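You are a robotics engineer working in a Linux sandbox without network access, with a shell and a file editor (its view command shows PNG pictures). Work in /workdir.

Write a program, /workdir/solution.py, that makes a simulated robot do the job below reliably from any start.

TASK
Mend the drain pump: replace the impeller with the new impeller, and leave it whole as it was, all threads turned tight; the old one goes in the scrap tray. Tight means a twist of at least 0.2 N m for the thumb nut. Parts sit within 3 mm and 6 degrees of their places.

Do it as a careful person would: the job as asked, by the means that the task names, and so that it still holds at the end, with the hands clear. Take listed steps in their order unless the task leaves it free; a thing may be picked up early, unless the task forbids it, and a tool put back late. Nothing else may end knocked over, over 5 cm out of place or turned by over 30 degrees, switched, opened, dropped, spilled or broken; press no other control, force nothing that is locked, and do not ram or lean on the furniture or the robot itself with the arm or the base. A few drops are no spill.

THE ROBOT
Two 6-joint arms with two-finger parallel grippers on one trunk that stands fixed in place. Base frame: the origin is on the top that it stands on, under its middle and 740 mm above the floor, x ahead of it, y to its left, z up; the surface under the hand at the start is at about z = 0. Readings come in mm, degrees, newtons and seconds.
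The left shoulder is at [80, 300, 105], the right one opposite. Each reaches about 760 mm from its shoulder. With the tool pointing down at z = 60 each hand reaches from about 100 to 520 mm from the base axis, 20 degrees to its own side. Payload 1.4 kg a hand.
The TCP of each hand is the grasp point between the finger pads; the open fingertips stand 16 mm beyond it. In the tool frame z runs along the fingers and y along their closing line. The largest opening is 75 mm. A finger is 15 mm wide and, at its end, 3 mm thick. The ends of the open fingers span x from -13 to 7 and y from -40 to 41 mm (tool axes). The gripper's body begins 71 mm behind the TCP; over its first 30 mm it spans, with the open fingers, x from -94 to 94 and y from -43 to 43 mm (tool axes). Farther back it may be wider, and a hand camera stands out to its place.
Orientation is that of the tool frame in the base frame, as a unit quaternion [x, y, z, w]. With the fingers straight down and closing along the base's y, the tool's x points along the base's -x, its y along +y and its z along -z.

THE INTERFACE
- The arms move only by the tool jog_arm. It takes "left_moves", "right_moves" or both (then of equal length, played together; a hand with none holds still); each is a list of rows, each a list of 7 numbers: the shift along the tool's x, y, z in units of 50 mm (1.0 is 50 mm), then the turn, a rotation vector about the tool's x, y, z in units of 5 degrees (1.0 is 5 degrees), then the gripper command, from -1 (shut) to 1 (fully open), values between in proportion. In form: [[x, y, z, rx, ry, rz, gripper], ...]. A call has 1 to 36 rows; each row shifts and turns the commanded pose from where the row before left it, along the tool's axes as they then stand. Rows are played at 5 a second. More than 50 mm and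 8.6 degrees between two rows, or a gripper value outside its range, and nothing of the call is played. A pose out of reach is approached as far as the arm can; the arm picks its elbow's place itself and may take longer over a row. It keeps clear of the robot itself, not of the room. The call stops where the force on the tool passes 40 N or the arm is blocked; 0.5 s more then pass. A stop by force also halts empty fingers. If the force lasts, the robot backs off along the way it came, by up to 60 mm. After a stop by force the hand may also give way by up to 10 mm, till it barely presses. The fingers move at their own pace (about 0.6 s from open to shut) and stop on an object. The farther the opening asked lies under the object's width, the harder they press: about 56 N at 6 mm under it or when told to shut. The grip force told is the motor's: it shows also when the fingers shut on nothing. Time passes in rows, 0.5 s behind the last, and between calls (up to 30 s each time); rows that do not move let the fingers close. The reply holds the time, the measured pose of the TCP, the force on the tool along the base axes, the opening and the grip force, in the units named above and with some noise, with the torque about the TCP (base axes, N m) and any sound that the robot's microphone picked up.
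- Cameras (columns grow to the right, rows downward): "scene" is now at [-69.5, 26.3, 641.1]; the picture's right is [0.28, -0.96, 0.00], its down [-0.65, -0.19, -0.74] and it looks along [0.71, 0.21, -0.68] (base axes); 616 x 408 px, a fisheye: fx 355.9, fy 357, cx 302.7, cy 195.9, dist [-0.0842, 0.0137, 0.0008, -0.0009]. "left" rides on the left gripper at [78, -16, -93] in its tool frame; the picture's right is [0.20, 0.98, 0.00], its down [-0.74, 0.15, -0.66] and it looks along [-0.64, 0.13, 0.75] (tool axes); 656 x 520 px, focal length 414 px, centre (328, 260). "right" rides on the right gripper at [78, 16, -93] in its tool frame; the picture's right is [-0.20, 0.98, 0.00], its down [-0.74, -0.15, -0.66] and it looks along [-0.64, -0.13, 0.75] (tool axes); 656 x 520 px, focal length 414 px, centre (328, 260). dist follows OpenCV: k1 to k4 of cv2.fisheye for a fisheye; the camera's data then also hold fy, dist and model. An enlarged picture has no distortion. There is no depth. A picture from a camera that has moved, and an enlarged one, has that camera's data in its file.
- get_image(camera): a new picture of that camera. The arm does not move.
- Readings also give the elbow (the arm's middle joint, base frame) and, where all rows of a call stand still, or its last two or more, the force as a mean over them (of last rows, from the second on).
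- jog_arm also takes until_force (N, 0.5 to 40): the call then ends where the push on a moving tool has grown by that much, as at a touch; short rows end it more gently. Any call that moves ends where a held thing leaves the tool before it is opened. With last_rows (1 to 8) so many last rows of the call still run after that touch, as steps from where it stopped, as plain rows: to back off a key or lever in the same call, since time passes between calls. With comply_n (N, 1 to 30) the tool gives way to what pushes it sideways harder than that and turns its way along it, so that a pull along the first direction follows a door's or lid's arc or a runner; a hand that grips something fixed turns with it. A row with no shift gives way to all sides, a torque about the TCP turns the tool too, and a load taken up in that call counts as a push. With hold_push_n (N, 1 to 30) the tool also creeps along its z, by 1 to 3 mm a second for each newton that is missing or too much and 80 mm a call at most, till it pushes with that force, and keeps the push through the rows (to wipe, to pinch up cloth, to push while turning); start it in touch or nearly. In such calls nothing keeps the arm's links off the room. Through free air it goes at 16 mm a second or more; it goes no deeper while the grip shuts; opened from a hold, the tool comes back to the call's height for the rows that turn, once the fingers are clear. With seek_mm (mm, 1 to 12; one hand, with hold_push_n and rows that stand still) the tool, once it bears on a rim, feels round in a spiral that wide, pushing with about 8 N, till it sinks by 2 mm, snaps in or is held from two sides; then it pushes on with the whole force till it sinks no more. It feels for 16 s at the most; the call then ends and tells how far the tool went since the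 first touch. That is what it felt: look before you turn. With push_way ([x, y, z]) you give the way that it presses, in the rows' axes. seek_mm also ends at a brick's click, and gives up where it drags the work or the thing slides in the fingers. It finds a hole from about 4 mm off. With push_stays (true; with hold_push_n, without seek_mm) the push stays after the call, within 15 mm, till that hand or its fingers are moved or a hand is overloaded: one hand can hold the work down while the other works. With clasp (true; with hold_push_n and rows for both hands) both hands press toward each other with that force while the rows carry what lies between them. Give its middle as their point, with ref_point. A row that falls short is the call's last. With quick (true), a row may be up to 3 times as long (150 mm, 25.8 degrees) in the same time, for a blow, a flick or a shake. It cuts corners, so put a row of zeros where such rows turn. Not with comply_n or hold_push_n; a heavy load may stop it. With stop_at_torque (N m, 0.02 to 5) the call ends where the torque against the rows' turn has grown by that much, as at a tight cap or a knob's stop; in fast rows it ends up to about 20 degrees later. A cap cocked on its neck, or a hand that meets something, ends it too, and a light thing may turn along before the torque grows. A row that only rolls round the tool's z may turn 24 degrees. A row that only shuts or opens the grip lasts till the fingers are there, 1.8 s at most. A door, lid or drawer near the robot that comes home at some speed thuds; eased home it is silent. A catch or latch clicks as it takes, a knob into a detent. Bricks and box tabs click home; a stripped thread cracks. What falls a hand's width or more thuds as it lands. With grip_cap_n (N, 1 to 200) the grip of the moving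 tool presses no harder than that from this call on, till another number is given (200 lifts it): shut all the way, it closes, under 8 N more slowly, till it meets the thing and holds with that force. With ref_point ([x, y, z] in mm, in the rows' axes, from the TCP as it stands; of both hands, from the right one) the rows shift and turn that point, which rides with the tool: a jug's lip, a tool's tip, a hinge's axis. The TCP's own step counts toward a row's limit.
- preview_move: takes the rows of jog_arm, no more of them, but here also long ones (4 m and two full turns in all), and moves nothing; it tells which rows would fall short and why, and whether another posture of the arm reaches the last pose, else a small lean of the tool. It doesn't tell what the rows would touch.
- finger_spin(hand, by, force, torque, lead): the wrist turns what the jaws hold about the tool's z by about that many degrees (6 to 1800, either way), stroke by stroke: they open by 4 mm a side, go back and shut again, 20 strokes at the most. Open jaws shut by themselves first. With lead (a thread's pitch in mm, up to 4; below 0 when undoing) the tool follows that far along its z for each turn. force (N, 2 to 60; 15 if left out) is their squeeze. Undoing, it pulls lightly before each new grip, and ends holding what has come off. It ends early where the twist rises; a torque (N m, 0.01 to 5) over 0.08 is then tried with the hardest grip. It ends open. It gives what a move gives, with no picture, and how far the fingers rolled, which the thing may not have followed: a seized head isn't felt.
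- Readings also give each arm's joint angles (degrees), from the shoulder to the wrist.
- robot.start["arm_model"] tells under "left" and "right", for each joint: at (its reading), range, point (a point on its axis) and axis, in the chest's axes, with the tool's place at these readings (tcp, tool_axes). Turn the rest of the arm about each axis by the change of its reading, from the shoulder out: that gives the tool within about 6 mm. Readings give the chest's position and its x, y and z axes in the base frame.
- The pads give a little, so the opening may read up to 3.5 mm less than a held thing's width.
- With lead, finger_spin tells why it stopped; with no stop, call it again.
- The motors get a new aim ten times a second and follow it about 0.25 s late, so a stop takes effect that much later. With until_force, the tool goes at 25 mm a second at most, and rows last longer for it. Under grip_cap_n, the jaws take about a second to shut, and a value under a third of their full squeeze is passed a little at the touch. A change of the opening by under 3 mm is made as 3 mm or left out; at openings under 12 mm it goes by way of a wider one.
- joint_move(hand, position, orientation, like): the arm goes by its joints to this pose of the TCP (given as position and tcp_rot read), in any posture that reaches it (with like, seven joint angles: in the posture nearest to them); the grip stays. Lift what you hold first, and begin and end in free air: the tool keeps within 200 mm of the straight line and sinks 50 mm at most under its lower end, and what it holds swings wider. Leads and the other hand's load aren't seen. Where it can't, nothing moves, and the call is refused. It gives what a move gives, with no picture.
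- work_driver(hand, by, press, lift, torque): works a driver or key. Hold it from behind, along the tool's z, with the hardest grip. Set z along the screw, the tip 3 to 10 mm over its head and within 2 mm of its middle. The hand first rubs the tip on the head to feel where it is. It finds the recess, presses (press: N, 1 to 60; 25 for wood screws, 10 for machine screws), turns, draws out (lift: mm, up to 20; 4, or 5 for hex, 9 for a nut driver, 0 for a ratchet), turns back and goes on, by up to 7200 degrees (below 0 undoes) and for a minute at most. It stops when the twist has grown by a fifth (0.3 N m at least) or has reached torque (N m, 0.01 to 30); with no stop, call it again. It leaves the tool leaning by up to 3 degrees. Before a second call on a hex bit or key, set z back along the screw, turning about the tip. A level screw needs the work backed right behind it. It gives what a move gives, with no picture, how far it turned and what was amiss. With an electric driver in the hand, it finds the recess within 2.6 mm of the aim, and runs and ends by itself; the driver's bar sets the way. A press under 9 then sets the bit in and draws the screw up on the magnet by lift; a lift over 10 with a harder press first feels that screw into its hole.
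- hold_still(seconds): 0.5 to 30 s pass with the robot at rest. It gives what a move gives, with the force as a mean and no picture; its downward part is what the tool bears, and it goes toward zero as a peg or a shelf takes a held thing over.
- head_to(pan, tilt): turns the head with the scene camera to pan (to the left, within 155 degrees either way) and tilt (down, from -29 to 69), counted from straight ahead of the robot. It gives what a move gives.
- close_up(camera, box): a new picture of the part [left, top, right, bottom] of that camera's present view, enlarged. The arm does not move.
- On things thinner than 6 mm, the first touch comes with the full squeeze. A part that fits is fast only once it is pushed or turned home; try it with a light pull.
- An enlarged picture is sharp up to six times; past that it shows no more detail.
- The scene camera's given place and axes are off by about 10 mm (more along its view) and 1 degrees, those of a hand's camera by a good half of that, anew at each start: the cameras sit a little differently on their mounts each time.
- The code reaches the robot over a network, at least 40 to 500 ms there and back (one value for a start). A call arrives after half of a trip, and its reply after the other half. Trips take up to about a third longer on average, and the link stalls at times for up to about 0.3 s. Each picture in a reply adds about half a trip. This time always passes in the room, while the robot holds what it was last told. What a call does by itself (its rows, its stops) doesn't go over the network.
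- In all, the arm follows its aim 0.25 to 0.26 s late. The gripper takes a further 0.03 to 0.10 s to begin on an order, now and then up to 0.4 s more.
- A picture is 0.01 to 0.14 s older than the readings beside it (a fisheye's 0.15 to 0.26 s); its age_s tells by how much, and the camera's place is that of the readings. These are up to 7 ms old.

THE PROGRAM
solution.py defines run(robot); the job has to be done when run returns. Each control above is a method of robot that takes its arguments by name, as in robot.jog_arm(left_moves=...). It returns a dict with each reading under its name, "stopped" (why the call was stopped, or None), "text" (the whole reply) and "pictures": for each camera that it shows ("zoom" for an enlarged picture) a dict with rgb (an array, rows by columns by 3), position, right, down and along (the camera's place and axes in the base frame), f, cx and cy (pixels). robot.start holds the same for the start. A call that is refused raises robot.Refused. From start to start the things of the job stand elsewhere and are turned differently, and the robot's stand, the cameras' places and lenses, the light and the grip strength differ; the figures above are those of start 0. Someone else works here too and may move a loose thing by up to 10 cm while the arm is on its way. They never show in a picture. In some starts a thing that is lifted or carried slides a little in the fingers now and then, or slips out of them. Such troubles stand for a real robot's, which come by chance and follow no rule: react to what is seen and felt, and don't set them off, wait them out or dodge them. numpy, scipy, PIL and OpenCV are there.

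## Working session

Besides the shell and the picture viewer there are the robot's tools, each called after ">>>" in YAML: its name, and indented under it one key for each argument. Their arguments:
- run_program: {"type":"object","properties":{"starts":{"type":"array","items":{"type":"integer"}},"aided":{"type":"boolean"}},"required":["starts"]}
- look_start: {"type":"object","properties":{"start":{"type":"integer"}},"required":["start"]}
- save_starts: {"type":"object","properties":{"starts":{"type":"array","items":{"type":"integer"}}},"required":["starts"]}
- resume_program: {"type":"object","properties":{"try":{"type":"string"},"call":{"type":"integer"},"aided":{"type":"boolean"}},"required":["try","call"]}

Start 0 reads:
t: 0.0
left_position: [398.3, 294.3, 114.8]
left_tcp_rot: [-0.001, 1.0, -0.005, -0.003]
left_force: [-0.5, 0.1, -0.1]
left_moment: [-0.01, 0.0, -0.03]
left_width: 75.0
left_grip_force: 0.1
left_joint angles: [0.6, 25.0, 0.0, 76.3, 78.9, 89.4, 0.6]
left_elbow: [192.0, 298.9, 344.1]
right_position: [398.1, -294.9, 120.7]
right_tcp_rot: [0.002, 1.0, 0.005, -0.012]
right_force: [0.1, 0.4, -0.6]
right_moment: [0.0, 0.05, 0.02]
right_width: 75.0
right_grip_force: 0.0
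right_joint angles: [0.5, 26.1, 0.0, 73.7, 81.6, 89.4, 0.7]
right_elbow: [196.0, -299.0, 342.2]
chest position: [0.1, 0.2, 105.1]
chest axes: [[1.0, 0.0, 0.0], [0.0, 1.0, 0.0], [0.0, 0.0, 1.0]]
head pan, tilt: [16.2, 42.7]
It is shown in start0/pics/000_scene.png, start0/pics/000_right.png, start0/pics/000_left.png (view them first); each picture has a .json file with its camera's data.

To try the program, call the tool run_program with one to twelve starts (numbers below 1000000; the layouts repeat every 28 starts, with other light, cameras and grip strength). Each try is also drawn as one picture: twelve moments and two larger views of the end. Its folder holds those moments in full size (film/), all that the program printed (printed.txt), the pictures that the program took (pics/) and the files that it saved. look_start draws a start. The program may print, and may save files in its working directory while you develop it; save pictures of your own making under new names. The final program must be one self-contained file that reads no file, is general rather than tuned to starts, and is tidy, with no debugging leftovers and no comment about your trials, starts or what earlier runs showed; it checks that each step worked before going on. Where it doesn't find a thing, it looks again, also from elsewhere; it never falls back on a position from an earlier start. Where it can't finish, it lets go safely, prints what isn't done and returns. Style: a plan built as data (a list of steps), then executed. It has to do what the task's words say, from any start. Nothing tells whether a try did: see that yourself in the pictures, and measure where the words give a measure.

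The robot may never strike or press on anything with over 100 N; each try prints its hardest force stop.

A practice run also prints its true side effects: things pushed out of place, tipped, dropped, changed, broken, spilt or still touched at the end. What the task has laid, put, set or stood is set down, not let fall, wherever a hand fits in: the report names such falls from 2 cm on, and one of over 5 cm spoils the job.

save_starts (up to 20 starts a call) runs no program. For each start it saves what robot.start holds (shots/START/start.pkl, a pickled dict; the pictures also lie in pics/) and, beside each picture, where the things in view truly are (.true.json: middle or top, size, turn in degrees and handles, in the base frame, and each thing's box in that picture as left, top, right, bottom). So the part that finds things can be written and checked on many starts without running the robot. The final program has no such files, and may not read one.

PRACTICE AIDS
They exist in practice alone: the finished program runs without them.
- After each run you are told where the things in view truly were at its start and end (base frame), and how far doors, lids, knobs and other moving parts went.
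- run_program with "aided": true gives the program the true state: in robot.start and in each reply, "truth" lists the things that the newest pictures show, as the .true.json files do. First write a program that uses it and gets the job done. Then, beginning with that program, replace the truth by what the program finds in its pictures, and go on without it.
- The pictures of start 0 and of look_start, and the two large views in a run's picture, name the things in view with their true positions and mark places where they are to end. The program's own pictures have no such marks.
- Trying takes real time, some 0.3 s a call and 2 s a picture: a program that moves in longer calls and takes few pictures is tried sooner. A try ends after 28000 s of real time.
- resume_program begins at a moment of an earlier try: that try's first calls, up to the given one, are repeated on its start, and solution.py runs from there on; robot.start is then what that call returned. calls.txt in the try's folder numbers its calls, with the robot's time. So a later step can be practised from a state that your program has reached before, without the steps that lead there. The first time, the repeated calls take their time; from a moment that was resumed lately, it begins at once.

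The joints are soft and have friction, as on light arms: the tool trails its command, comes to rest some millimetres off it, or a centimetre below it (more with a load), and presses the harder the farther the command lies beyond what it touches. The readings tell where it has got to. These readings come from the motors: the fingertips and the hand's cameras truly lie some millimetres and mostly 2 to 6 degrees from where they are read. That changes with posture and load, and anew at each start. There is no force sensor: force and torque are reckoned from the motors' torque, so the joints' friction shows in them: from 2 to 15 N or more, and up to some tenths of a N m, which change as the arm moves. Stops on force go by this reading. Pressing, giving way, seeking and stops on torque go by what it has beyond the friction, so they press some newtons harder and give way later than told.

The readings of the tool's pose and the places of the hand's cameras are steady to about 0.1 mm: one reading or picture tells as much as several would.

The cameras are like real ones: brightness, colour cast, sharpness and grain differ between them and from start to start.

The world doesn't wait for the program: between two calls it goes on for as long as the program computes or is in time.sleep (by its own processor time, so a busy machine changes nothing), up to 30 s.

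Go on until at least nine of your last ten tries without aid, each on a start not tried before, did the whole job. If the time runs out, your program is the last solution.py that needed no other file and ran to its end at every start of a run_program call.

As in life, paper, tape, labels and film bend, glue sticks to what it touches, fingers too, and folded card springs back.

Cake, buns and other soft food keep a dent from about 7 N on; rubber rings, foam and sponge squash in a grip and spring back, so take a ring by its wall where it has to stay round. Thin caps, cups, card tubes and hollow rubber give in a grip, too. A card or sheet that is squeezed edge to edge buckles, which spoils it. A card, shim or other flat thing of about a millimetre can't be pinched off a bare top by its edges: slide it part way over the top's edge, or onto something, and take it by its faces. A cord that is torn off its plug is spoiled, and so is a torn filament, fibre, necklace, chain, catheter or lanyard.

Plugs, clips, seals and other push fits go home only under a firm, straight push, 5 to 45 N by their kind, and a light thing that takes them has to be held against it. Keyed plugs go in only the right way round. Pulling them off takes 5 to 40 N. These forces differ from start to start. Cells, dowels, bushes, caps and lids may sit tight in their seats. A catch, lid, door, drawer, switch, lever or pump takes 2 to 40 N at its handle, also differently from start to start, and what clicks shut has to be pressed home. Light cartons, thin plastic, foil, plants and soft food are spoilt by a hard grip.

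```bash
cd /workdir; ls -laR . | head -50; cat start0/pics/*.json; nproc; free -g; python3 -V
```

```text
.:
total 16
drwxr-xr-x  4 agent agent 4096 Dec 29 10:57 .
drwxr-xr-x 22 root  root  4096 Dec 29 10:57 ..
drwxr-xr-x  2 agent agent 4096 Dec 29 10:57 pics
drwxr-xr-x  3 agent agent 4096 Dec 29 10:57 start0

./pics:
total 8
drwxr-xr-x 2 agent agent 4096 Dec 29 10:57 .
drwxr-xr-x 4 agent agent 4096 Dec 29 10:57 ..

./start0:
total 12
drwxr-xr-x 3 agent agent 4096 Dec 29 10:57 .
drwxr-xr-x 4 agent agent 4096 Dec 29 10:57 ..
drwxr-xr-x 2 agent agent 4096 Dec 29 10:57 pics

./start0/pics:
total 1312
drwxr-xr-x 2 agent agent   4096 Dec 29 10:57 .
drwxr-xr-x 3 agent agent   4096 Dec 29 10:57 ..
-rw-r--r-- 1 agent agent    193 Jan  1  1970 000_left.json
-rw-r--r-- 1 agent agent 457242 Jan  1  1970 000_left.png
-rw-r--r-- 1 agent agent    193 Jan  1  1970 000_right.json
-rw-r--r-- 1 agent agent 436328 Jan  1  1970 000_right.png
-rw-r--r-- 1 agent agent    271 Jan  1  1970 000_scene.json
-rw-r--r-- 1 agent agent 423359 Jan  1  1970 000_scene.png
{"position": [321.4, 279.1, 208.3], "right": [-0.2028, 0.9791, -0.0109], "down": [0.742, 0.1609, 0.6508], "along": [0.639, 0.124, -0.7592], "f": 413.8, "cx": 328.0, "cy": 260.0, "age_s": 0.121}{"position": [322.0, -279.5, 215.8], "right": [0.2082, 0.978, 0.0039], "down": [0.7536, -0.163, 0.6367], "along": [0.6235, -0.1297, -0.7711], "f": 413.8, "cx": 328.0, "cy": 260.0, "age_s": 0.1}{"position": [-69.5, 26.3, 641.1], "right": [0.2791, -0.9603, 0.0], "down": [-0.6506, -0.1891, -0.7355], "along": [0.7062, 0.2053, -0.6776], "f": 355.9, "cx": 302.7, "cy": 195.9, "fy": 357.0, "dist": [-0.0842, 0.0137, 0.0008, -0.0009], "model": "fisheye", "age_s": 0.173}2
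               total        used        free      shared  buff/cache   available
Mem:               3           0           3           0           0           3
Swap:              0           0           0
Python 3.13.15
```

View /workdir/start0/pics/000_scene.png

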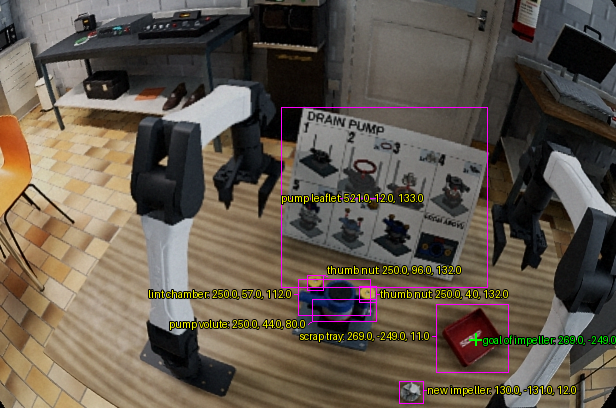

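View /workdir/start0/pics/000_left.png

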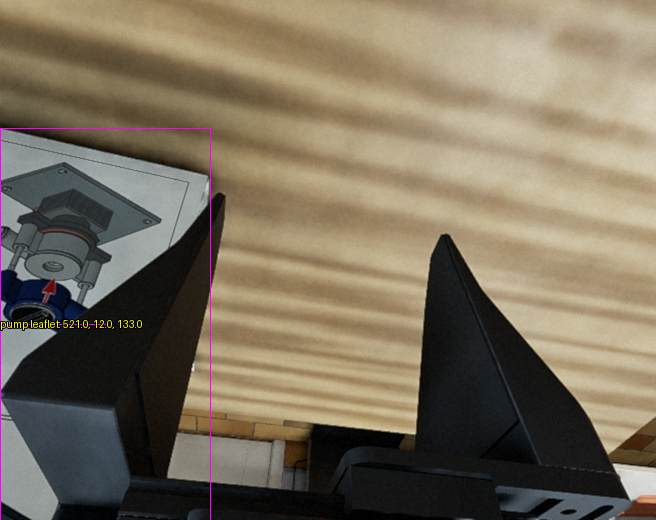

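View /workdir/start0/pics/000_right.png

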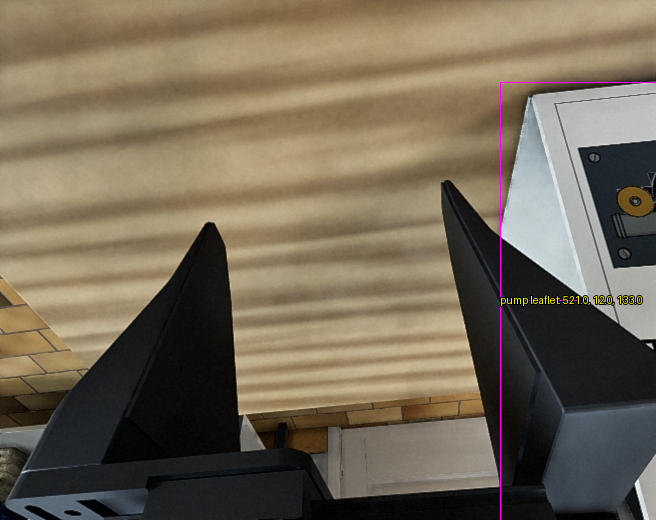

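>>> save_starts:
  starts: [0,1,2,3,4,5,6,7,8,9,10,11,12,13]

```text
shots/0: start.pkl, pics/000_scene.true.json, pics/000_right.true.json, pics/000_left.true.json
shots/1: start.pkl, pics/000_scene.true.json, pics/000_right.true.json, pics/000_left.true.json
shots/2: start.pkl, pics/000_scene.true.json, pics/000_right.true.json, pics/000_left.true.json
shots/3: start.pkl, pics/000_scene.true.json, pics/000_right.true.json, pics/000_left.true.json
shots/4: start.pkl, pics/000_scene.true.json, pics/000_right.true.json, pics/000_left.true.json
shots/5: start.pkl, pics/000_scene.true.json, pics/000_right.true.json, pics/000_left.true.json
shots/6: start.pkl, pics/000_scene.true.json, pics/000_right.true.json, pics/000_left.true.json
shots/7: start.pkl, pics/000_scene.true.json, pics/000_right.true.json, pics/000_left.true.json
shots/8: start.pkl, pics/000_scene.true.json, pics/000_right.true.json, pics/000_left.true.json
shots/9: start.pkl, pics/000_scene.true.json, pics/000_right.true.json, pics/000_left.true.json
shots/10: start.pkl, pics/000_scene.true.json, pics/000_right.true.json, pics/000_left.true.json
shots/11: start.pkl, pics/000_scene.true.json, pics/000_right.true.json, pics/000_left.true.json
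shots/12: start.pkl, pics/000_scene.true.json, pics/000_right.true.json, pics/000_left.true.json
shots/13: start.pkl, pics/000_scene.true.json, pics/000_right.true.json, pics/000_left.true.json
```

```bash
cd /workdir; cat > solution.py <<'EOF'
import numpy as np
def run(robot):
    s=robot.start
    for k,v in s.items():
        if k!='pictures': print(k,repr(v))
    print([a for a in dir(robot)])
    r=robot.close_up(camera='scene',box=[280,100,490,290])
    print(r['text']); print({k:v for k,v in r['pictures']['zoom'].items() if k!='rgb'}, r['pictures']['zoom']['rgb'].shape)
    for b in ([285,125,395,200],[385,135,495,215],[275,190,385,265],[375,205,485,285],[280,265,395,360],[385,370,440,407],[430,295,520,380]):
        r=robot.close_up(camera='scene',box=b)
    print(r)
EOF
```

```text
(no output)
```

>>> run_program:
  starts: [0]
  aided: true

```text
start 0: the program ran to its end; ended at 3 s after 8 calls; force stops 0; side effects: none; picture: runs/002_start0/film.png
truly, at the start (base frame, mm): pump volute middle [250.0, 44.0, 80.0], turned -90.0 degrees; lint chamber middle [250.0, 57.0, 112.0], turned -90.0 degrees; new impeller middle [130.0, -131.0, 12.0], turned -48.0 degrees; thumb nut middle [250.0, 96.0, 132.0], turned -90.0 degrees; thumb nut middle [250.0, 4.0, 132.0], turned -90.0 degrees; scrap top [269.0, -249.0, 4.0], turned -51.0 degrees; scrap tray middle [269.0, -249.0, 11.0], turned -51.0 degrees; pump leaflet middle [521.0, 12.0, 133.0], turned -94.0 degrees
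truly, at the end (base frame, mm): pump volute middle [250.0, 44.0, 80.0], turned -90.0 degrees; lint chamber middle [250.0, 57.0, 112.0], turned -90.0 degrees; new impeller middle [130.0, -131.0, 12.0], turned -48.0 degrees; thumb nut middle [250.0, 96.0, 132.0], turned -90.0 degrees; thumb nut middle [250.0, 4.0, 132.0], turned -90.0 degrees; scrap top [269.0, -249.0, 4.0], turned -51.0 degrees; scrap tray middle [269.0, -249.0, 11.0], turned -51.0 degrees; pump leaflet middle [521.0, 12.0, 133.0], turned -94.0 degrees
{'stopped': None, 'text': '3.71 times; it has an f, cx and cy of its own', '3.71 times; it has an f, cx and cy of its own': '', 'truth': [{'name': 'pump volute', 'centre': [250.0, 44.0, 80.0], 'size': [120.0, 56.0, 30.0], 'yaw': -90.0, 'tilt': 0, 'foot_top_z': [65.0, 95.0]}, {'name': 'lint chamber', 'centre': [250.0, 57.0, 112.0], 'size': [122.0, 56.0, 34.0], 'yaw': -90.0, 'tilt': 0, 'foot_top_z': [95.0, 129.0]}, {'name': 'new impeller', 'centre': [130.0, -131.0, 12.0], 'size': [38.0, 38.0, 24.0], 'yaw': -48.0, 'tilt': 0, 'foot_top_z': [0.0, 24.0]}, {'name': 'thumb nut', 'centre': [250.0, 96.0, 132.0], 'size': [26.0, 26.0, 15.0], 'yaw': -90.0, 'tilt': 0, 'foot_top_z': [125.0, 140.0]}, {'name': 'thumb nut', 'centre': [250.0, 4.0, 132.0], 'size': [26.0, 26.0, 15.0], 'yaw': -90.0, 'tilt': 0, 'foot_top_z': [125.0, 140.0]}, {'name': 'scrap', 'top': [269.0, -249.0, 4.0], 'size': [104.0, 94.0], 'yaw': -51.0}, {'name': 'scrap tray', 'centre': [269.0, -249.0, 11.0], 'size': [110.0, 100.0, 22.0], 'yaw': -51.0, 'tilt': 0, 'foot_top_z': [0.0, 22.0]}, {'name': 'pump leaflet', 'centre': [521.0, 12.0, 133.0], 'size': [420.0, 193.0, 265.0], 'yaw': -94.0, 'tilt': 0, 'foot_top_z': [0.0, 265.0]}], 'pictures': {'zoom': {'position': array([-69.5,  26.3, 641.1]), 'right': array([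 0.2791, -0.9603,  0.    ]), 'down': array([-0.6506, -0.1891, -0.7355]), 'along': array([ 0.7062,  0.2053, -0.6776]), 'f': 1320.7, 'cx': -518.3, 'cy': -372.2, 'age_s': 0.168, 'rgb': array([[[110,  95,  71],
        [114,  97,  75],
        [113,  98,  73],
        ...,
        [129, 116,  92],
        [128, 115,  91],
        [131, 120,  97]],

       [[114, 100,  75],
        [117, 102,  76],
        [115, 101,  75],
        ...,
        [131, 118,  93],
        [128, 117,  92],
        [128, 118,  93]],

       [[118, 103,  78],
        [119, 104,  78],
        [119, 102,  77],
        ...,
        [129, 115,  91],
        [130, 119,  94],
        [125, 114,  90]],

       ...,

       [[114,  98,  76],
        [112,  97,  74],
        [111,  95,  72],
        ...,
        [153, 152, 153],
        [154, 153, 152],
        [151, 152, 152]],

       [[109,  95,  69],
        [110,  93,  69],
        [111,  95,  72],
        ...,
        [153, 153, 153],
        [155, 153, 152],
        [152, 151, 151]],

       [[103,  89,  65],
        [104,  87,  65],
        [111,  92,  73],
        ...,
        [152, 151, 151],
        [153, 150, 153],
        [150, 148, 149]]], shape=(616, 616, 3), dtype=uint8)}}}
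```

```bash
cd /workdir; ls -R runs/002_start0 shots/0; head -c 6000 runs/002_start0/printed.txt; cat runs/002_start0/calls.txt; cat shots/0/pics/000_scene.true.json
```

```text
runs/002_start0:
calls.txt
film
film.png
pics
printed.txt
solution.py

runs/002_start0/film:
00_0s.png
01_0s.png
02_0s.png
03_0s.png
04_0s.png
05_0s.png
06_3s.png
07_3s.png
08_3s.png
09_3s.png
10_3s.png
11_3s.png

runs/002_start0/pics:
000_left.json
000_left.png
000_right.json
000_right.png
000_scene.json
000_scene.png
001_zoom.json
001_zoom.png
002_zoom.json
002_zoom.png
003_zoom.json
003_zoom.png
004_zoom.json
004_zoom.png
005_zoom.json
005_zoom.png
006_zoom.json
006_zoom.png
007_zoom.json
007_zoom.png
008_zoom.json
008_zoom.png

shots/0:
pics
start.pkl

shots/0/pics:
000_left.json
000_left.png
000_left.true.json
000_right.json
000_right.png
000_right.true.json
000_scene.json
000_scene.png
000_scene.true.json
stopped None
text 't: 0.0\nleft_position: [398.3, 294.3, 114.8]\nleft_tcp_rot: [-0.001, 1.0, -0.005, -0.003]\nleft_force: [-0.5, 0.1, -0.1]\nleft_moment: [-0.01, 0.0, -0.03]\nleft_width: 75.0\nleft_grip_force: 0.1\nleft_joint angles: [0.6, 25.0, 0.0, 76.3, 78.9, 89.4, 0.6]\nleft_elbow: [192.0, 298.9, 344.1]\nright_position: [398.1, -294.9, 120.7]\nright_tcp_rot: [0.002, 1.0, 0.005, -0.012]\nright_force: [0.1, 0.4, -0.6]\nright_moment: [0.0, 0.05, 0.02]\nright_width: 75.0\nright_grip_force: 0.0\nright_joint angles: [0.5, 26.1, 0.0, 73.7, 81.6, 89.4, 0.7]\nright_elbow: [196.0, -299.0, 342.2]\nchest position: [0.1, 0.2, 105.1]\nchest axes: [[1.0, 0.0, 0.0], [0.0, 1.0, 0.0], [0.0, 0.0, 1.0]]\nhead pan, tilt: [16.2, 42.7]'
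t 0.0
left_position [398.3, 294.3, 114.8]
left_tcp_rot [-0.001, 1.0, -0.005, -0.003]
left_force [-0.5, 0.1, -0.1]
left_moment [-0.01, 0.0, -0.03]
left_width 75.0
left_grip_force 0.1
left_joint angles [0.6, 25.0, 0.0, 76.3, 78.9, 89.4, 0.6]
left_elbow [192.0, 298.9, 344.1]
right_position [398.1, -294.9, 120.7]
right_tcp_rot [0.002, 1.0, 0.005, -0.012]
right_force [0.1, 0.4, -0.6]
right_moment [0.0, 0.05, 0.02]
right_width 75.0
right_grip_force 0.0
right_joint angles [0.5, 26.1, 0.0, 73.7, 81.6, 89.4, 0.7]
right_elbow [196.0, -299.0, 342.2]
chest position [0.1, 0.2, 105.1]
chest axes [[1.0, 0.0, 0.0], [0.0, 1.0, 0.0], [0.0, 0.0, 1.0]]
head pan, tilt [16.2, 42.7]
truth [{'name': 'pump volute', 'centre': [250.0, 44.0, 80.0], 'size': [120.0, 56.0, 30.0], 'yaw': -90.0, 'tilt': 0, 'foot_top_z': [65.0, 95.0]}, {'name': 'lint chamber', 'centre': [250.0, 57.0, 112.0], 'size': [122.0, 56.0, 34.0], 'yaw': -90.0, 'tilt': 0, 'foot_top_z': [95.0, 129.0]}, {'name': 'new impeller', 'centre': [130.0, -131.0, 12.0], 'size': [38.0, 38.0, 24.0], 'yaw': -48.0, 'tilt': 0, 'foot_top_z': [0.0, 24.0]}, {'name': 'thumb nut', 'centre': [250.0, 96.0, 132.0], 'size': [26.0, 26.0, 15.0], 'yaw': -90.0, 'tilt': 0, 'foot_top_z': [125.0, 140.0]}, {'name': 'thumb nut', 'centre': [250.0, 4.0, 132.0], 'size': [26.0, 26.0, 15.0], 'yaw': -90.0, 'tilt': 0, 'foot_top_z': [125.0, 140.0]}, {'name': 'scrap', 'top': [269.0, -249.0, 4.0], 'size': [104.0, 94.0], 'yaw': -51.0}, {'name': 'scrap tray', 'centre': [269.0, -249.0, 11.0], 'size': [110.0, 100.0, 22.0], 'yaw': -51.0, 'tilt': 0, 'foot_top_z': [0.0, 22.0]}, {'name': 'pump leaflet', 'centre': [521.0, 12.0, 133.0], 'size': [420.0, 193.0, 265.0], 'yaw': -94.0, 'tilt': 0, 'foot_top_z': [0.0, 265.0]}]
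arm_model {'left': {'at': [0.59, 25.02, 0.01, 76.31, 78.92, 89.37, 0.65], 'range': [[-148.0, 173.0], [-88.0, 118.0], [0.0, 0.0], [2.0, 175.0], [-88.0, 88.0], [2.0, 178.0], [-118.0, 118.0]], 'point': [[60.0, 300.0, -40.9], [80.0, 299.8, 0.0], [80.0, 299.8, 0.0], [191.7, 298.6, 239.3], [443.7, 296.0, 250.0], [482.8, 295.6, 175.8], [443.2, 295.7, 140.7]], 'axis': [[0.0, 0.0, -1.0], [0.0103, 0.9999, 0.0], [0.0, 0.0, 0.0], [0.0103, 0.9999, 0.0], [0.0103, 0.9999, 0.0], [0.9999, -0.0103, -0.0043], [0.0044, 0.011, 0.9999]], 'slides': [False, False, False, False, False, False, False], 'tcp': [398.6, 294.2, 9.9], 'tool_axes': [[-1.0, -0.001, 0.0044], [-0.0011, 0.9999, -0.011], [-0.0044, -0.011, -0.9999]]}, 'right': {'at': [0.45, 26.08, 0.0, 73.67, 81.61, 89.39, 0.68], 'range': [[-148.0, 173.0], [-88.0, 118.0], [0.0, 0.0], [2.0, 175.0], [-88.0, 88.0], [2.0, 178.0], [-118.0, 118.0]], 'point': [[60.0, -300.0, -40.9], [80.0, -299.8, 0.0], [80.0, -299.8, 0.0], [196.1, -298.9, 237.2], [447.7, -296.9, 254.8], [485.4, -296.6, 179.9], [445.1, -296.6, 145.5]], 'axis': [[0.0, 0.0, 1.0], [-0.0079, 1.0, 0.0], [0.0, 0.0, 0.0], [-0.0079, 1.0, 0.0], [-0.0079, 1.0, 0.0], [-0.9997, -0.0079, 0.0237], [-0.0238, 0.0104, -0.9997]], 'slides': [False, False, False, False, False, False, False], 'tcp': [398.0, -295.0, 15.6], 'tool_axes': [[-0.9997, 0.004, 0.0239], [0.0043, 0.9999, 0.0103], [-0.0238, 0.0104, -0.9997]]}}
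['Refused', '__class__', '__delattr__', '__dict__', '__dir__', '__doc__', '__eq__', '__firstlineno__', '__format__', '__ge__', '__getattr__', '__getattribute__', '__getstate__', '__gt__', '__hash__', '__init__', '__init_subclass__', '__le__', '__lt__', '__module__', '__ne__', '__new__', '__reduce__', '__reduce_ex__', '__repr__', '__setattr__', '__sizeof__', '__static_attributes__', '__str__', '__subclasshook__', '__weakref__', '_answer', '_n', 'start']
2.52 times; it has an f, cx and cy of its own
{'position': array([-69.5,  26.3, 641.1]), 'right': array([ 0.2791, -0.9603,  0.    ]), 'down': array([-0.6506, -0.1891, -0.7355]), 'along': array([ 0.7062,  0.2053, -0.6776]), 'f': 897.6, 'cx': 58.8, 'cy': 310.6, 'age_s': 0.187} (616, 616, 3)
{'stopped': None, 'text': '3.71 times; it has an f, cx and cy of its own', '3.71 times; it has an f, cx and cy of its own': '', 'truth': [{'name': 'pump volute', 'centre': [250.0, 44.0, 80.0], 'size': [120.0, 56.0, 30.0], 'yaw': -90.0, 'tilt': 0, 'foot_top_z': [65.0, 95.0]}, {'name': 'lint chamber', 'centre': [250.0, 57.0, 112.0], 'size': [122.0, 56.0, 34.0], 'yaw': -90.0, 'tilt': 0, 'foot_top_z': [95.0, 129.0]}, {'name': 'new impeller', 'centre': [130.0, -131.0, 12.0], 'size': [38.0, 38.0, 24.0], 'yaw': -48.0, 'tilt': 0, 'foot_top_z': [0.0, 24.0]}, {'name': 'thumb nut', 'centre': [250.0, 96.0, 132.0], 'size': [26.0, 26.0, 15.0], 'yaw': -90.0, 'tilt': 0, 'foot_top_z': [125.0, 140.0]}, {'name': 'thumb nut', 'centre': [250.0, 4.0, 132.0], 'size': [26.0, 26.0, 15.0], 'yaw': -90.0, 'tilt': 0, 'foot_top_z': [125.0, 140.0]}, {'name': 'scrap', 'top': [269.0, -249.0, 4.0], 'size': [104.0, 94.0], 'yaw': -51.0}, {'name': 'scrap tray', 'centre': [269.0, -249.0, 11.0], 'size': [110.0, 100.0, 22.0], 'yaw': -51.0, 'tilt': 0, 'foot_top_z': [0.0, 22.0]},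 {'name': 'pump leaflet', 'centre': [521.0, 12.0, 133.0], 'size': [420.0, 193.0, 265.0], 'yaw': -94.0, 'tilt': 0, 'foot_top_z': [0.0, 265.0]}], 'pictures': {'zoom': {'position': array([-69.5,  26.3, 641.1]), 'right': array([ 0.2791, -0.9603,  0.    ]), 'down': array([-0.6506, -0.1891, -0.7355]), 'along': array([ 0.7062,  0.20531 0.2 s close_up
2 0.5 s close_up
3 0.9 s close_up
4 1.2 s close_up
5 1.6 s close_up
6 2.0 s close_up
7 2.4 s close_up
8 2.8 s close_up
{"time_s": 0.0, "things": [{"name": "pump volute", "centre": [250.0, 44.0, 80.0], "size": [120.0, 56.0, 30.0], "yaw": -90.0, "tilt": 0, "foot_top_z": [65.0, 95.0], "box": [312, 299, 376, 321]}, {"name": "lint chamber", "centre": [250.0, 57.0, 112.0], "size": [122.0, 56.0, 34.0], "yaw": -90.0, "tilt": 0, "foot_top_z": [95.0, 129.0], "box": [298, 279, 370, 315]}, {"name": "new impeller", "centre": [130.0, -131.0, 12.0], "size": [38.0, 38.0, 24.0], "yaw": -48.0, "tilt": 0, "foot_top_z": [0.0, 24.0], "box": [399, 381, 423, 403]}, {"name": "thumb nut", "centre": [250.0, 96.0, 132.0], "size": [26.0, 26.0, 15.0], "yaw": -90.0, "tilt": 0, "foot_top_z": [125.0, 140.0], "box": [307, 275, 323, 290]}, {"name": "thumb nut", "centre": [250.0, 4.0, 132.0], "size": [26.0, 26.0, 15.0], "yaw": -90.0, "tilt": 0, "foot_top_z": [125.0, 140.0], "box": [359, 286, 376, 302]}, {"name": "scrap", "top": [269.0, -249.0, 4.0], "size": [104.0, 94.0], "yaw": -51.0}, {"name": "scrap tray", "centre": [269.0, -249.0, 11.0], "size": [110.0, 100.0, 22.0], "yaw": -51.0, "tilt": 0, "foot_top_z": [0.0, 22.0], "box": [436, 304, 508, 372]}, {"name": "pump leaflet", "centre": [521.0, 12.0, 133.0], "size": [420.0, 193.0, 265.0], "yaw": -94.0, "tilt": 0, "foot_top_z": [0.0, 265.0], "box": [281, 107, 487, 287]}]}
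```

View /workdir/runs/002_start0/pics/001_zoom.png

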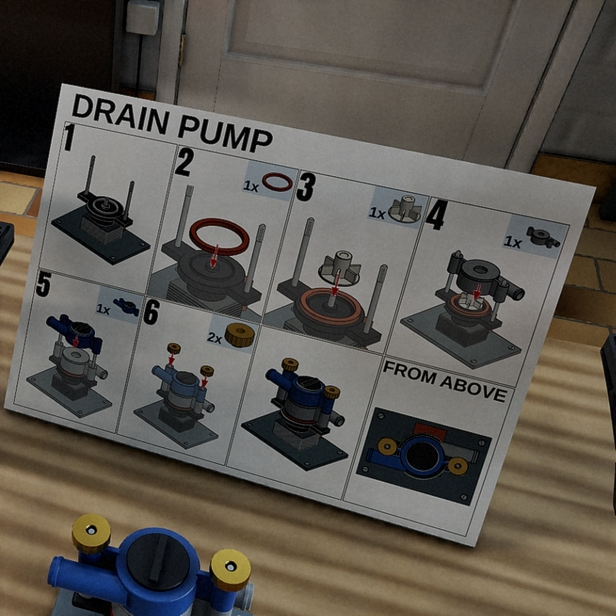

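```bash
cd /workdir; cat > mont.py <<'EOF'
import sys
from PIL import Image, ImageDraw
def mont(files,out,cols=2,size=None,label=True):
    ims=[Image.open(f).convert('RGB') for f in files]
    if size: ims=[i.resize((size,int(i.height*size/i.width)),Image.LANCZOS) for i in ims]
    w=max(i.width for i in ims);h=max(i.height for i in ims)
    rows=(len(ims)+cols-1)//cols
    M=Image.new('RGB',(w*cols,h*rows))
    for k,i in enumerate(ims):
        if label: ImageDraw.Draw(i).text((3,3),'/'.join(files[k].split('/')[-3:]),fill=(255,255,0))
        M.paste(i,((k%cols)*w,(k//cols)*h))
    M.save(out)
if __name__=='__main__':
    mont(sys.argv[4:],sys.argv[1],int(sys.argv[2]),int(sys.argv[3]) or None)
EOF
python3 mont.py pics/a.png 2 0 runs/002_start0/pics/00[2-5]_zoom.png; python3 mont.py pics/b.png 3 0 runs/002_start0/pics/00[6-8]_zoom.png
```

```text
(no output)
```

View /workdir/pics/a.png

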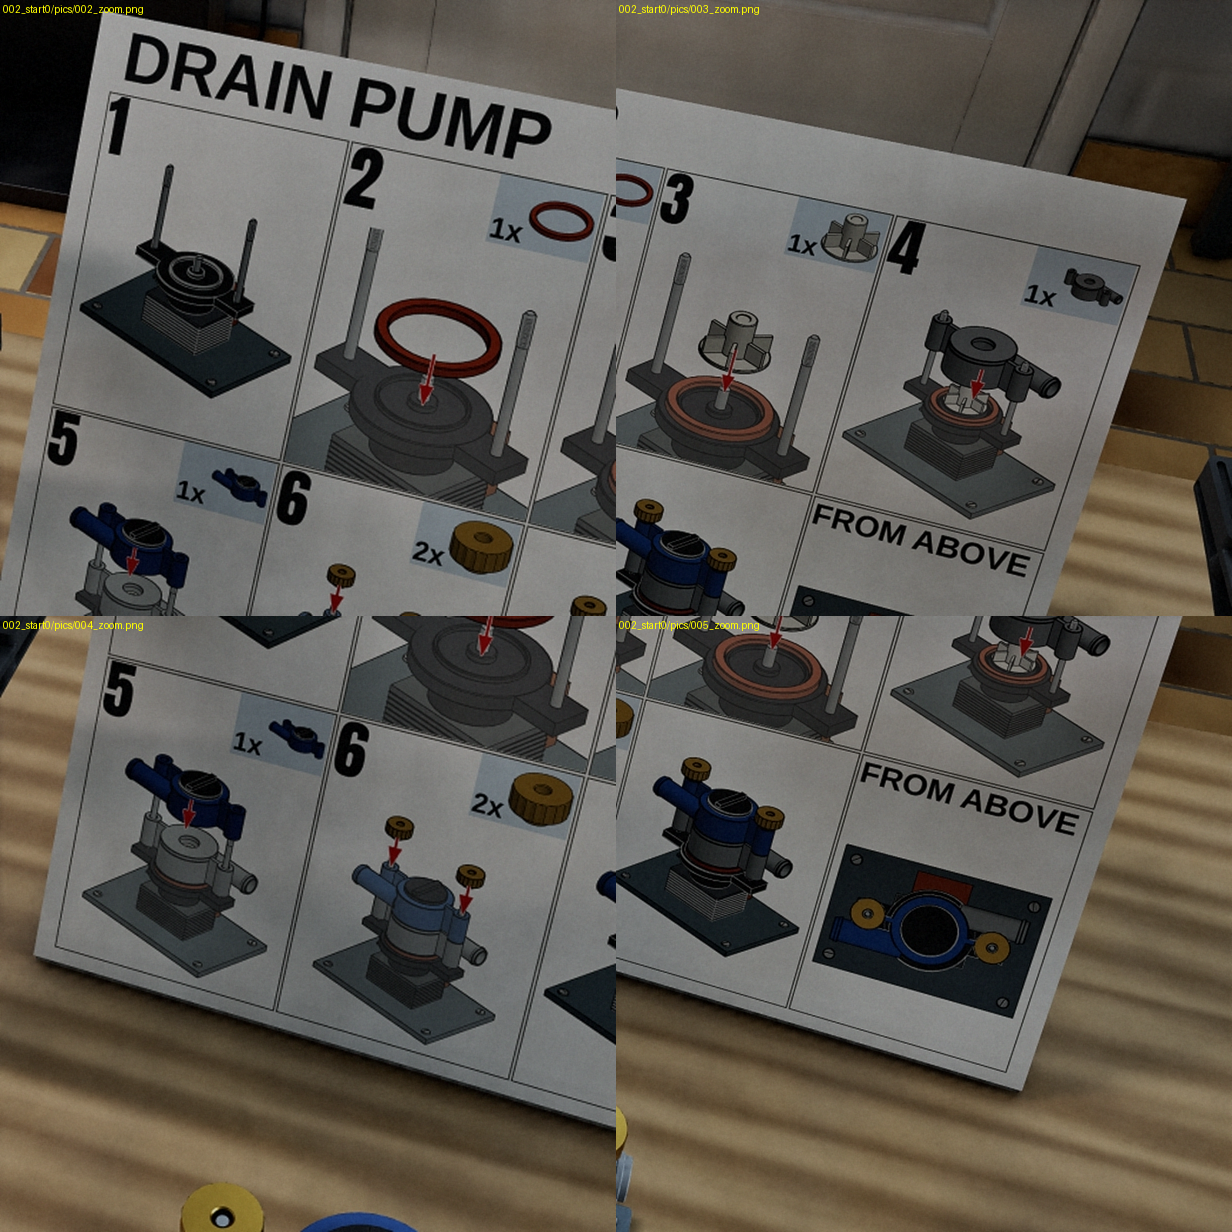

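View /workdir/pics/b.png

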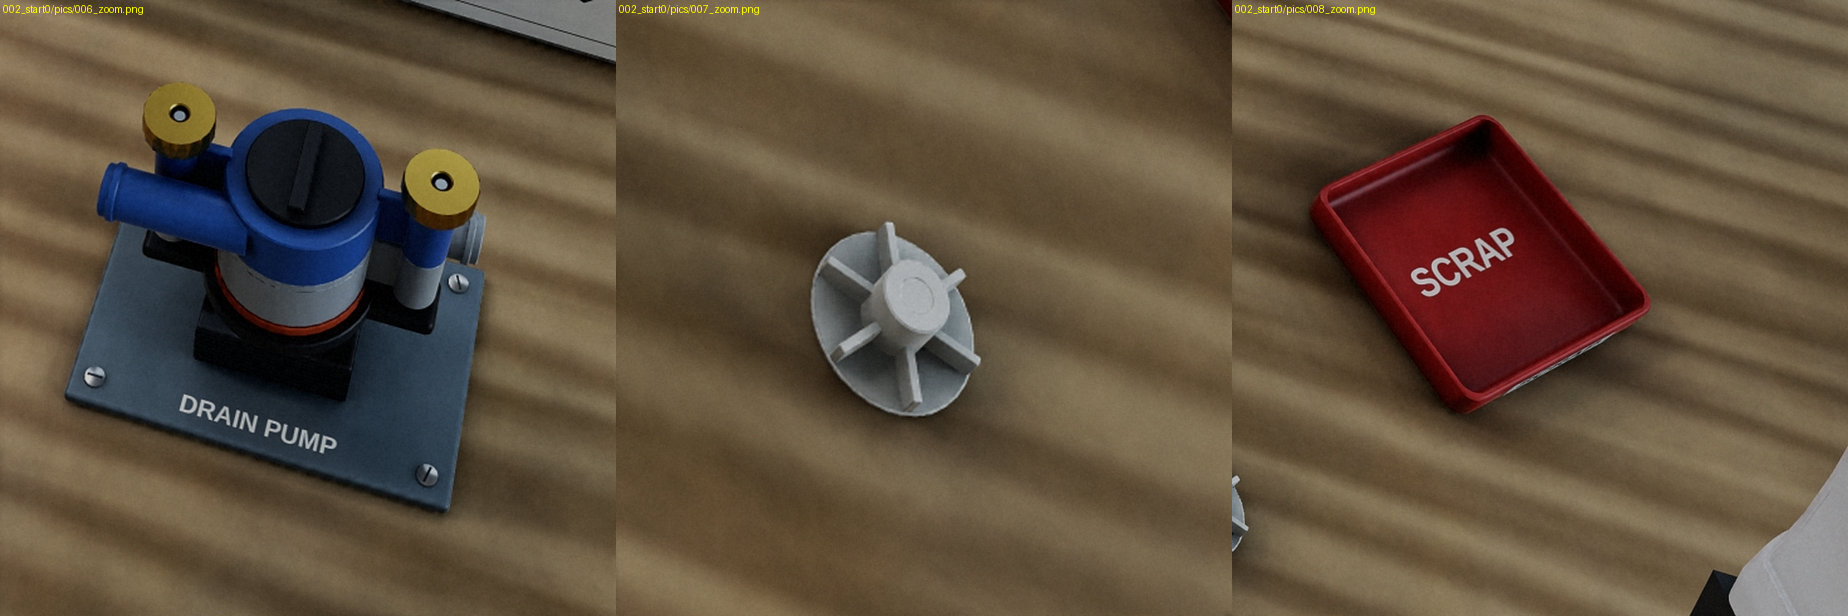

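>>> save_starts:
  starts: [14,15,16,17]

```text
shots/14: start.pkl, pics/000_scene.true.json, pics/000_right.true.json, pics/000_left.true.json
shots/15: start.pkl, pics/000_scene.true.json, pics/000_right.true.json, pics/000_left.true.json
shots/16: start.pkl, pics/000_scene.true.json, pics/000_right.true.json, pics/000_left.true.json
shots/17: start.pkl, pics/000_scene.true.json, pics/000_right.true.json, pics/000_left.true.json
```

```bash
cd /workdir; python3 mont.py pics/a.png 3 0 $(for i in 1 2 3 4 5 6 7 8 9 10 11 12; do echo shots/$i/pics/000_scene.png; done); python3 - <<'EOF'
import json,pickle
for i in range(14):
    t=json.load(open(f'shots/{i}/pics/000_scene.true.json'))
    s=pickle.load(open(f'shots/{i}/start.pkl','rb'))
    print(i,s['head pan, tilt'],s['left_position'],s['right_position'],s['chest position'], s['pictures']['scene']['position'],s['pictures']['left']['f'],s['pictures']['scene']['f'],s['pictures']['scene']['rgb'].shape,s['pictures']['left']['rgb'].shape)
    for x in t['things']:
        if 'centre' in x: print('    ',x['name'],x['centre'],x['size'],x['yaw'])
EOF
```

```text
0 [16.2, 42.7] [398.3, 294.3, 114.8] [398.1, -294.9, 120.7] [0.1, 0.2, 105.1] [-69.5  26.3 641.1] 413.8 355.9 (408, 616, 3) (520, 656, 3)
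     pump volute [250.0, 44.0, 80.0] [120.0, 56.0, 30.0] -90.0
     lint chamber [250.0, 57.0, 112.0] [122.0, 56.0, 34.0] -90.0
     new impeller [130.0, -131.0, 12.0] [38.0, 38.0, 24.0] -48.0
     thumb nut [250.0, 96.0, 132.0] [26.0, 26.0, 15.0] -90.0
     thumb nut [250.0, 4.0, 132.0] [26.0, 26.0, 15.0] -90.0
     scrap tray [269.0, -249.0, 11.0] [110.0, 100.0, 22.0] -51.0
     pump leaflet [521.0, 12.0, 133.0] [420.0, 193.0, 265.0] -94.0
1 [-31.8, 68.8] [393.5, 294.7, 141.2] [398.8, -294.9, 121.0] [0.0, -0.1, 105.1] [-107.8  -32.3  605.1] 413.8 355.9 (408, 616, 3) (520, 656, 3)
     seal ring [250.0, 50.0, 62.0] [58.0, 58.0, 5.0] -90.0
     pump volute [250.0, 44.0, 80.0] [120.0, 56.0, 30.0] -90.0
     lint chamber [250.0, 57.0, 112.0] [122.0, 56.0, 34.0] -90.0
     new impeller [84.0, 70.0, 12.0] [38.0, 38.0, 24.0] -54.0
     thumb nut [250.0, 96.0, 132.0] [26.0, 26.0, 15.0] -90.0
     thumb nut [250.0, 4.0, 132.0] [26.0, 26.0, 15.0] -90.0
     scrap tray [252.0, -119.0, 11.0] [110.0, 100.0, 22.0] -104.0
     pump leaflet [527.0, 80.0, 133.0] [420.0, 193.0, 265.0] -80.0
2 [24.5, 68.8] [397.6, 294.3, 125.2] [395.8, -294.1, 129.1] [-0.0, -0.1, 105.0] [-104.2   25.5  605.1] 413.8 355.9 (408, 616, 3) (520, 656, 3)
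     pump volute [200.0, 44.0, 80.0] [120.0, 56.0, 30.0] -90.0
     lint chamber [200.0, 57.0, 112.0] [122.0, 56.0, 34.0] -90.0
     thumb nut [200.0, 96.0, 132.0] [26.0, 26.0, 15.0] -90.0
     thumb nut [200.0, 4.0, 132.0] [26.0, 26.0, 15.0] -90.0
     pump leaflet [477.0, -18.0, 133.0] [420.0, 193.0, 265.0] -90.0
     scrap tray [141.0, -164.0, 11.0] [110.0, 100.0, 22.0] -149.0
3 [10.4, 64.8] [391.5, 294.3, 117.6] [397.3, -295.0, 122.1] [-0.0, -0.2, 104.9] [-93.8  12.2 609.5] 413.8 355.9 (408, 616, 3) (520, 656, 3)
     seal ring [250.0, 50.0, 62.0] [58.0, 58.0, 5.0] -90.0
     pump volute [250.0, 44.0, 80.0] [120.0, 56.0, 30.0] -90.0
     lint chamber [250.0, 57.0, 112.0] [122.0, 56.0, 34.0] -90.0
     new impeller [46.0, -100.0, 12.0] [38.0, 38.0, 24.0] 122.0
     thumb nut [250.0, 96.0, 132.0] [26.0, 26.0, 15.0] -90.0
     thumb nut [250.0, 4.0, 132.0] [26.0, 26.0, 15.0] -90.0
     pump leaflet [503.0, 146.0, 133.0] [420.0, 193.0, 265.0] -94.0
     scrap tray [152.0, -140.0, 11.0] [110.0, 100.0, 22.0] 171.0
4 [11.0, 68.8] [397.6, 294.1, 115.5] [398.3, -295.2, 120.7] [0.1, 0.0, 105.0] [-99.8  11.7 605.1] 413.8 355.9 (408, 616, 3) (520, 656, 3)
     seal ring [250.0, 0.0, 62.0] [58.0, 58.0, 5.0] -90.0
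     pump volute [250.0, -6.0, 80.0] [120.0, 56.0, 30.0] -90.0
     lint chamber [250.0, 7.0, 112.0] [122.0, 56.0, 34.0] -90.0
     new impeller [96.0, -176.0, 12.0] [38.0, 38.0, 24.0] -144.0
     thumb nut [250.0, 46.0, 132.0] [26.0, 26.0, 15.0] -90.0
     thumb nut [250.0, -46.0, 132.0] [26.0, 26.0, 15.0] -90.0
     scrap tray [277.0, -218.0, 11.0] [110.0, 100.0, 22.0] -66.0
     pump leaflet [553.0, -126.0, 133.0] [420.0, 193.0, 265.0] -84.0
5 [12.8, 68.8] [387.6, 220.3, 129.9] [399.3, -295.3, 121.2] [0.1, 0.1, 105.1] [-100.2   13.6  605.1] 413.8 355.9 (408, 616, 3) (520, 656, 3)
     pump volute [250.0, 144.0, 80.0] [120.0, 56.0, 30.0] -90.0
     lint chamber [250.0, 157.0, 112.0] [122.0, 56.0, 34.0] -90.0
     new impeller [148.0, -9.0, 12.0] [38.0, 38.0, 24.0] -61.0
     thumb nut [250.0, 196.0, 132.0] [26.0, 26.0, 15.0] -90.0
     thumb nut [250.0, 104.0, 132.0] [26.0, 26.0, 15.0] -90.0
     pump leaflet [512.0, 26.0, 133.0] [420.0, 193.0, 265.0] -82.0
     scrap tray [230.0, -130.0, 11.0] [110.0, 100.0, 22.0] -112.0
6 [-4.2, 54.2] [303.4, 296.0, 117.6] [397.8, -293.8, 120.5] [-0.1, 0.0, 105.1] [-78.5  -6.  623.5] 413.8 355.9 (408, 616, 3) (520, 656, 3)
     pump volute [250.0, 144.0, 80.0] [120.0, 56.0, 30.0] -90.0
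     lint chamber [250.0, 157.0, 112.0] [122.0, 56.0, 34.0] -90.0
     new impeller [270.0, 284.0, 12.0] [38.0, 38.0, 24.0] 110.0
     thumb nut [250.0, 196.0, 132.0] [26.0, 26.0, 15.0] -90.0
     thumb nut [250.0, 104.0, 132.0] [26.0, 26.0, 15.0] -90.0
     scrap tray [183.0, -157.0, 11.0] [110.0, 100.0, 22.0] 29.0
     pump leaflet [516.0, 80.0, 133.0] [420.0, 193.0, 265.0] -77.0
7 [-29.6, 63.6] [397.4, 294.6, 115.6] [398.2, -294.0, 120.8] [0.0, 0.0, 105.0] [-99.9 -34.2 610.9] 413.8 355.9 (408, 616, 3) (520, 656, 3)
     seal ring [250.0, 50.0, 62.0] [58.0, 58.0, 5.0] -90.0
     pump volute [250.0, 44.0, 80.0] [120.0, 56.0, 30.0] -90.0
     lint chamber [250.0, 57.0, 112.0] [122.0, 56.0, 34.0] -90.0
     new impeller [63.0, -88.0, 12.0] [38.0, 38.0, 24.0] 0.0
     thumb nut [250.0, 96.0, 132.0] [26.0, 26.0, 15.0] -90.0
     thumb nut [250.0, 4.0, 132.0] [26.0, 26.0, 15.0] -90.0
     scrap tray [233.0, -228.0, 11.0] [110.0, 100.0, 22.0] -92.0
     pump leaflet [541.0, 42.0, 133.0] [420.0, 193.0, 265.0] -85.0
8 [8.2, 62.7] [397.0, 294.5, 116.4] [399.2, -294.4, 121.1] [-0.0, 0.0, 105.0] [-90.4  10.  612. ] 413.8 355.9 (408, 616, 3) (520, 656, 3)
     pump volute [250.0, 44.0, 80.0] [120.0, 56.0, 30.0] -90.0
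     lint chamber [250.0, 57.0, 112.0] [122.0, 56.0, 34.0] -90.0
     new impeller [82.0, -53.0, 12.0] [38.0, 38.0, 24.0] 31.0
     thumb nut [250.0, 96.0, 132.0] [26.0, 26.0, 15.0] -90.0
     thumb nut [250.0, 4.0, 132.0] [26.0, 26.0, 15.0] -90.0
     pump leaflet [512.0, 72.0, 133.0] [420.0, 193.0, 265.0] -103.0
     scrap tray [251.0, -133.0, 11.0] [110.0, 100.0, 22.0] -96.0
9 [-27.5, 61.3] [399.0, 294.4, 116.4] [397.2, -294.9, 121.9] [-0.0, -0.0, 104.8] [-95.8 -33.4 613.9] 413.8 355.9 (408, 616, 3) (520, 656, 3)
     pump volute [100.0, -94.0, 80.0] [120.0, 56.0, 30.0] 90.0
     lint chamber [100.0, -107.0, 112.0] [122.0, 56.0, 34.0] 90.0
     new impeller [-12.0, -121.0, 12.0] [38.0, 38.0, 24.0] 108.0
     thumb nut [100.0, -146.0, 132.0] [26.0, 26.0, 15.0] 90.0
     thumb nut [100.0, -54.0, 132.0] [26.0, 26.0, 15.0] 90.0
     scrap tray [253.0, 97.0, 11.0] [110.0, 100.0, 22.0] -14.0
10 [-11.4, 45.2] [305.7, 294.8, 128.2] [401.0, -294.2, 120.2] [0.1, 0.2, 105.1] [-70.  -18.1 637.1] 413.8 355.9 (408, 616, 3) (520, 656, 3)
     seal ring [250.0, 150.0, 62.0] [58.0, 58.0, 5.0] -90.0
     pump volute [250.0, 144.0, 80.0] [120.0, 56.0, 30.0] -90.0
     lint chamber [250.0, 157.0, 112.0] [122.0, 56.0, 34.0] -90.0
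     new impeller [264.0, -5.0, 12.0] [38.0, 38.0, 24.0] 172.0
     thumb nut [250.0, 196.0, 132.0] [26.0, 26.0, 15.0] -90.0
     thumb nut [250.0, 104.0, 132.0] [26.0, 26.0, 15.0] -90.0
     pump leaflet [461.0, 205.0, 133.0] [420.0, 193.0, 265.0] -100.0
     scrap tray [128.0, 61.0, 11.0] [110.0, 100.0, 22.0] 108.0
11 [-29.6, 68.8] [306.3, 295.8, 126.7] [397.3, -293.9, 120.8] [0.1, 0.2, 105.0] [-103.7  -32.   596.3] 413.8 355.9 (408, 616, 3) (520, 656, 3)
     pump volute [250.0, 44.0, 80.0] [120.0, 56.0, 30.0] -90.0
     lint chamber [250.0, 57.0, 112.0] [122.0, 56.0, 34.0] -90.0
     new impeller [251.0, -79.0, 12.0] [38.0, 38.0, 24.0] -7.0
     thumb nut [250.0, 96.0, 132.0] [26.0, 26.0, 15.0] -90.0
     thumb nut [250.0, 4.0, 132.0] [26.0, 26.0, 15.0] -90.0
     scrap tray [248.0, -233.0, 11.0] [110.0, 100.0, 22.0] -79.0
     pump leaflet [413.0, 69.0, 133.0] [420.0, 193.0, 265.0] -89.0
12 [2.6, 59.1] [306.2, 294.8, 123.4] [397.9, -294.5, 120.4] [0.1, 0.1, 105.0] [-84.7   3.4 616.7] 413.8 355.9 (408, 616, 3) (520, 656, 3)
     pump volute [250.0, 44.0, 80.0] [120.0, 56.0, 30.0] -90.0
     lint chamber [250.0, 57.0, 112.0] [122.0, 56.0, 34.0] -90.0
     new impeller [119.0, 102.0, 12.0] [38.0, 38.0, 24.0] 35.0
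     thumb nut [250.0, 96.0, 132.0] [26.0, 26.0, 15.0] -90.0
     thumb nut [250.0, 4.0, 132.0] [26.0, 26.0, 15.0] -90.0
     pump leaflet [519.0, 79.0, 133.0] [420.0, 193.0, 265.0] -79.0
     scrap tray [178.0, -109.0, 11.0] [110.0, 100.0, 22.0] -76.0
13 [-43.4, 68.8] [398.6, 294.4, 115.1] [398.3, -294.5, 121.0] [-0.0, 0.1, 105.1] [-115.4  -42.2  605.1] 413.8 355.9 (408, 616, 3) (520, 656, 3)
     seal ring [200.0, 0.0, 62.0] [58.0, 58.0, 5.0] -90.0
     pump volute [200.0, -6.0, 80.0] [120.0, 56.0, 30.0] -90.0
     lint chamber [200.0, 7.0, 112.0] [122.0, 56.0, 34.0] -90.0
     new impeller [186.0, -187.0, 12.0] [38.0, 38.0, 24.0] 94.0
     thumb nut [200.0, 46.0, 132.0] [26.0, 26.0, 15.0] -90.0
     thumb nut [200.0, -46.0, 132.0] [26.0, 26.0, 15.0] -90.0
     scrap tray [287.0, -192.0, 11.0] [110.0, 100.0, 22.0] -75.0
     pump leaflet [525.0, -17.0, 133.0] [420.0, 193.0, 265.0] -93.0
```

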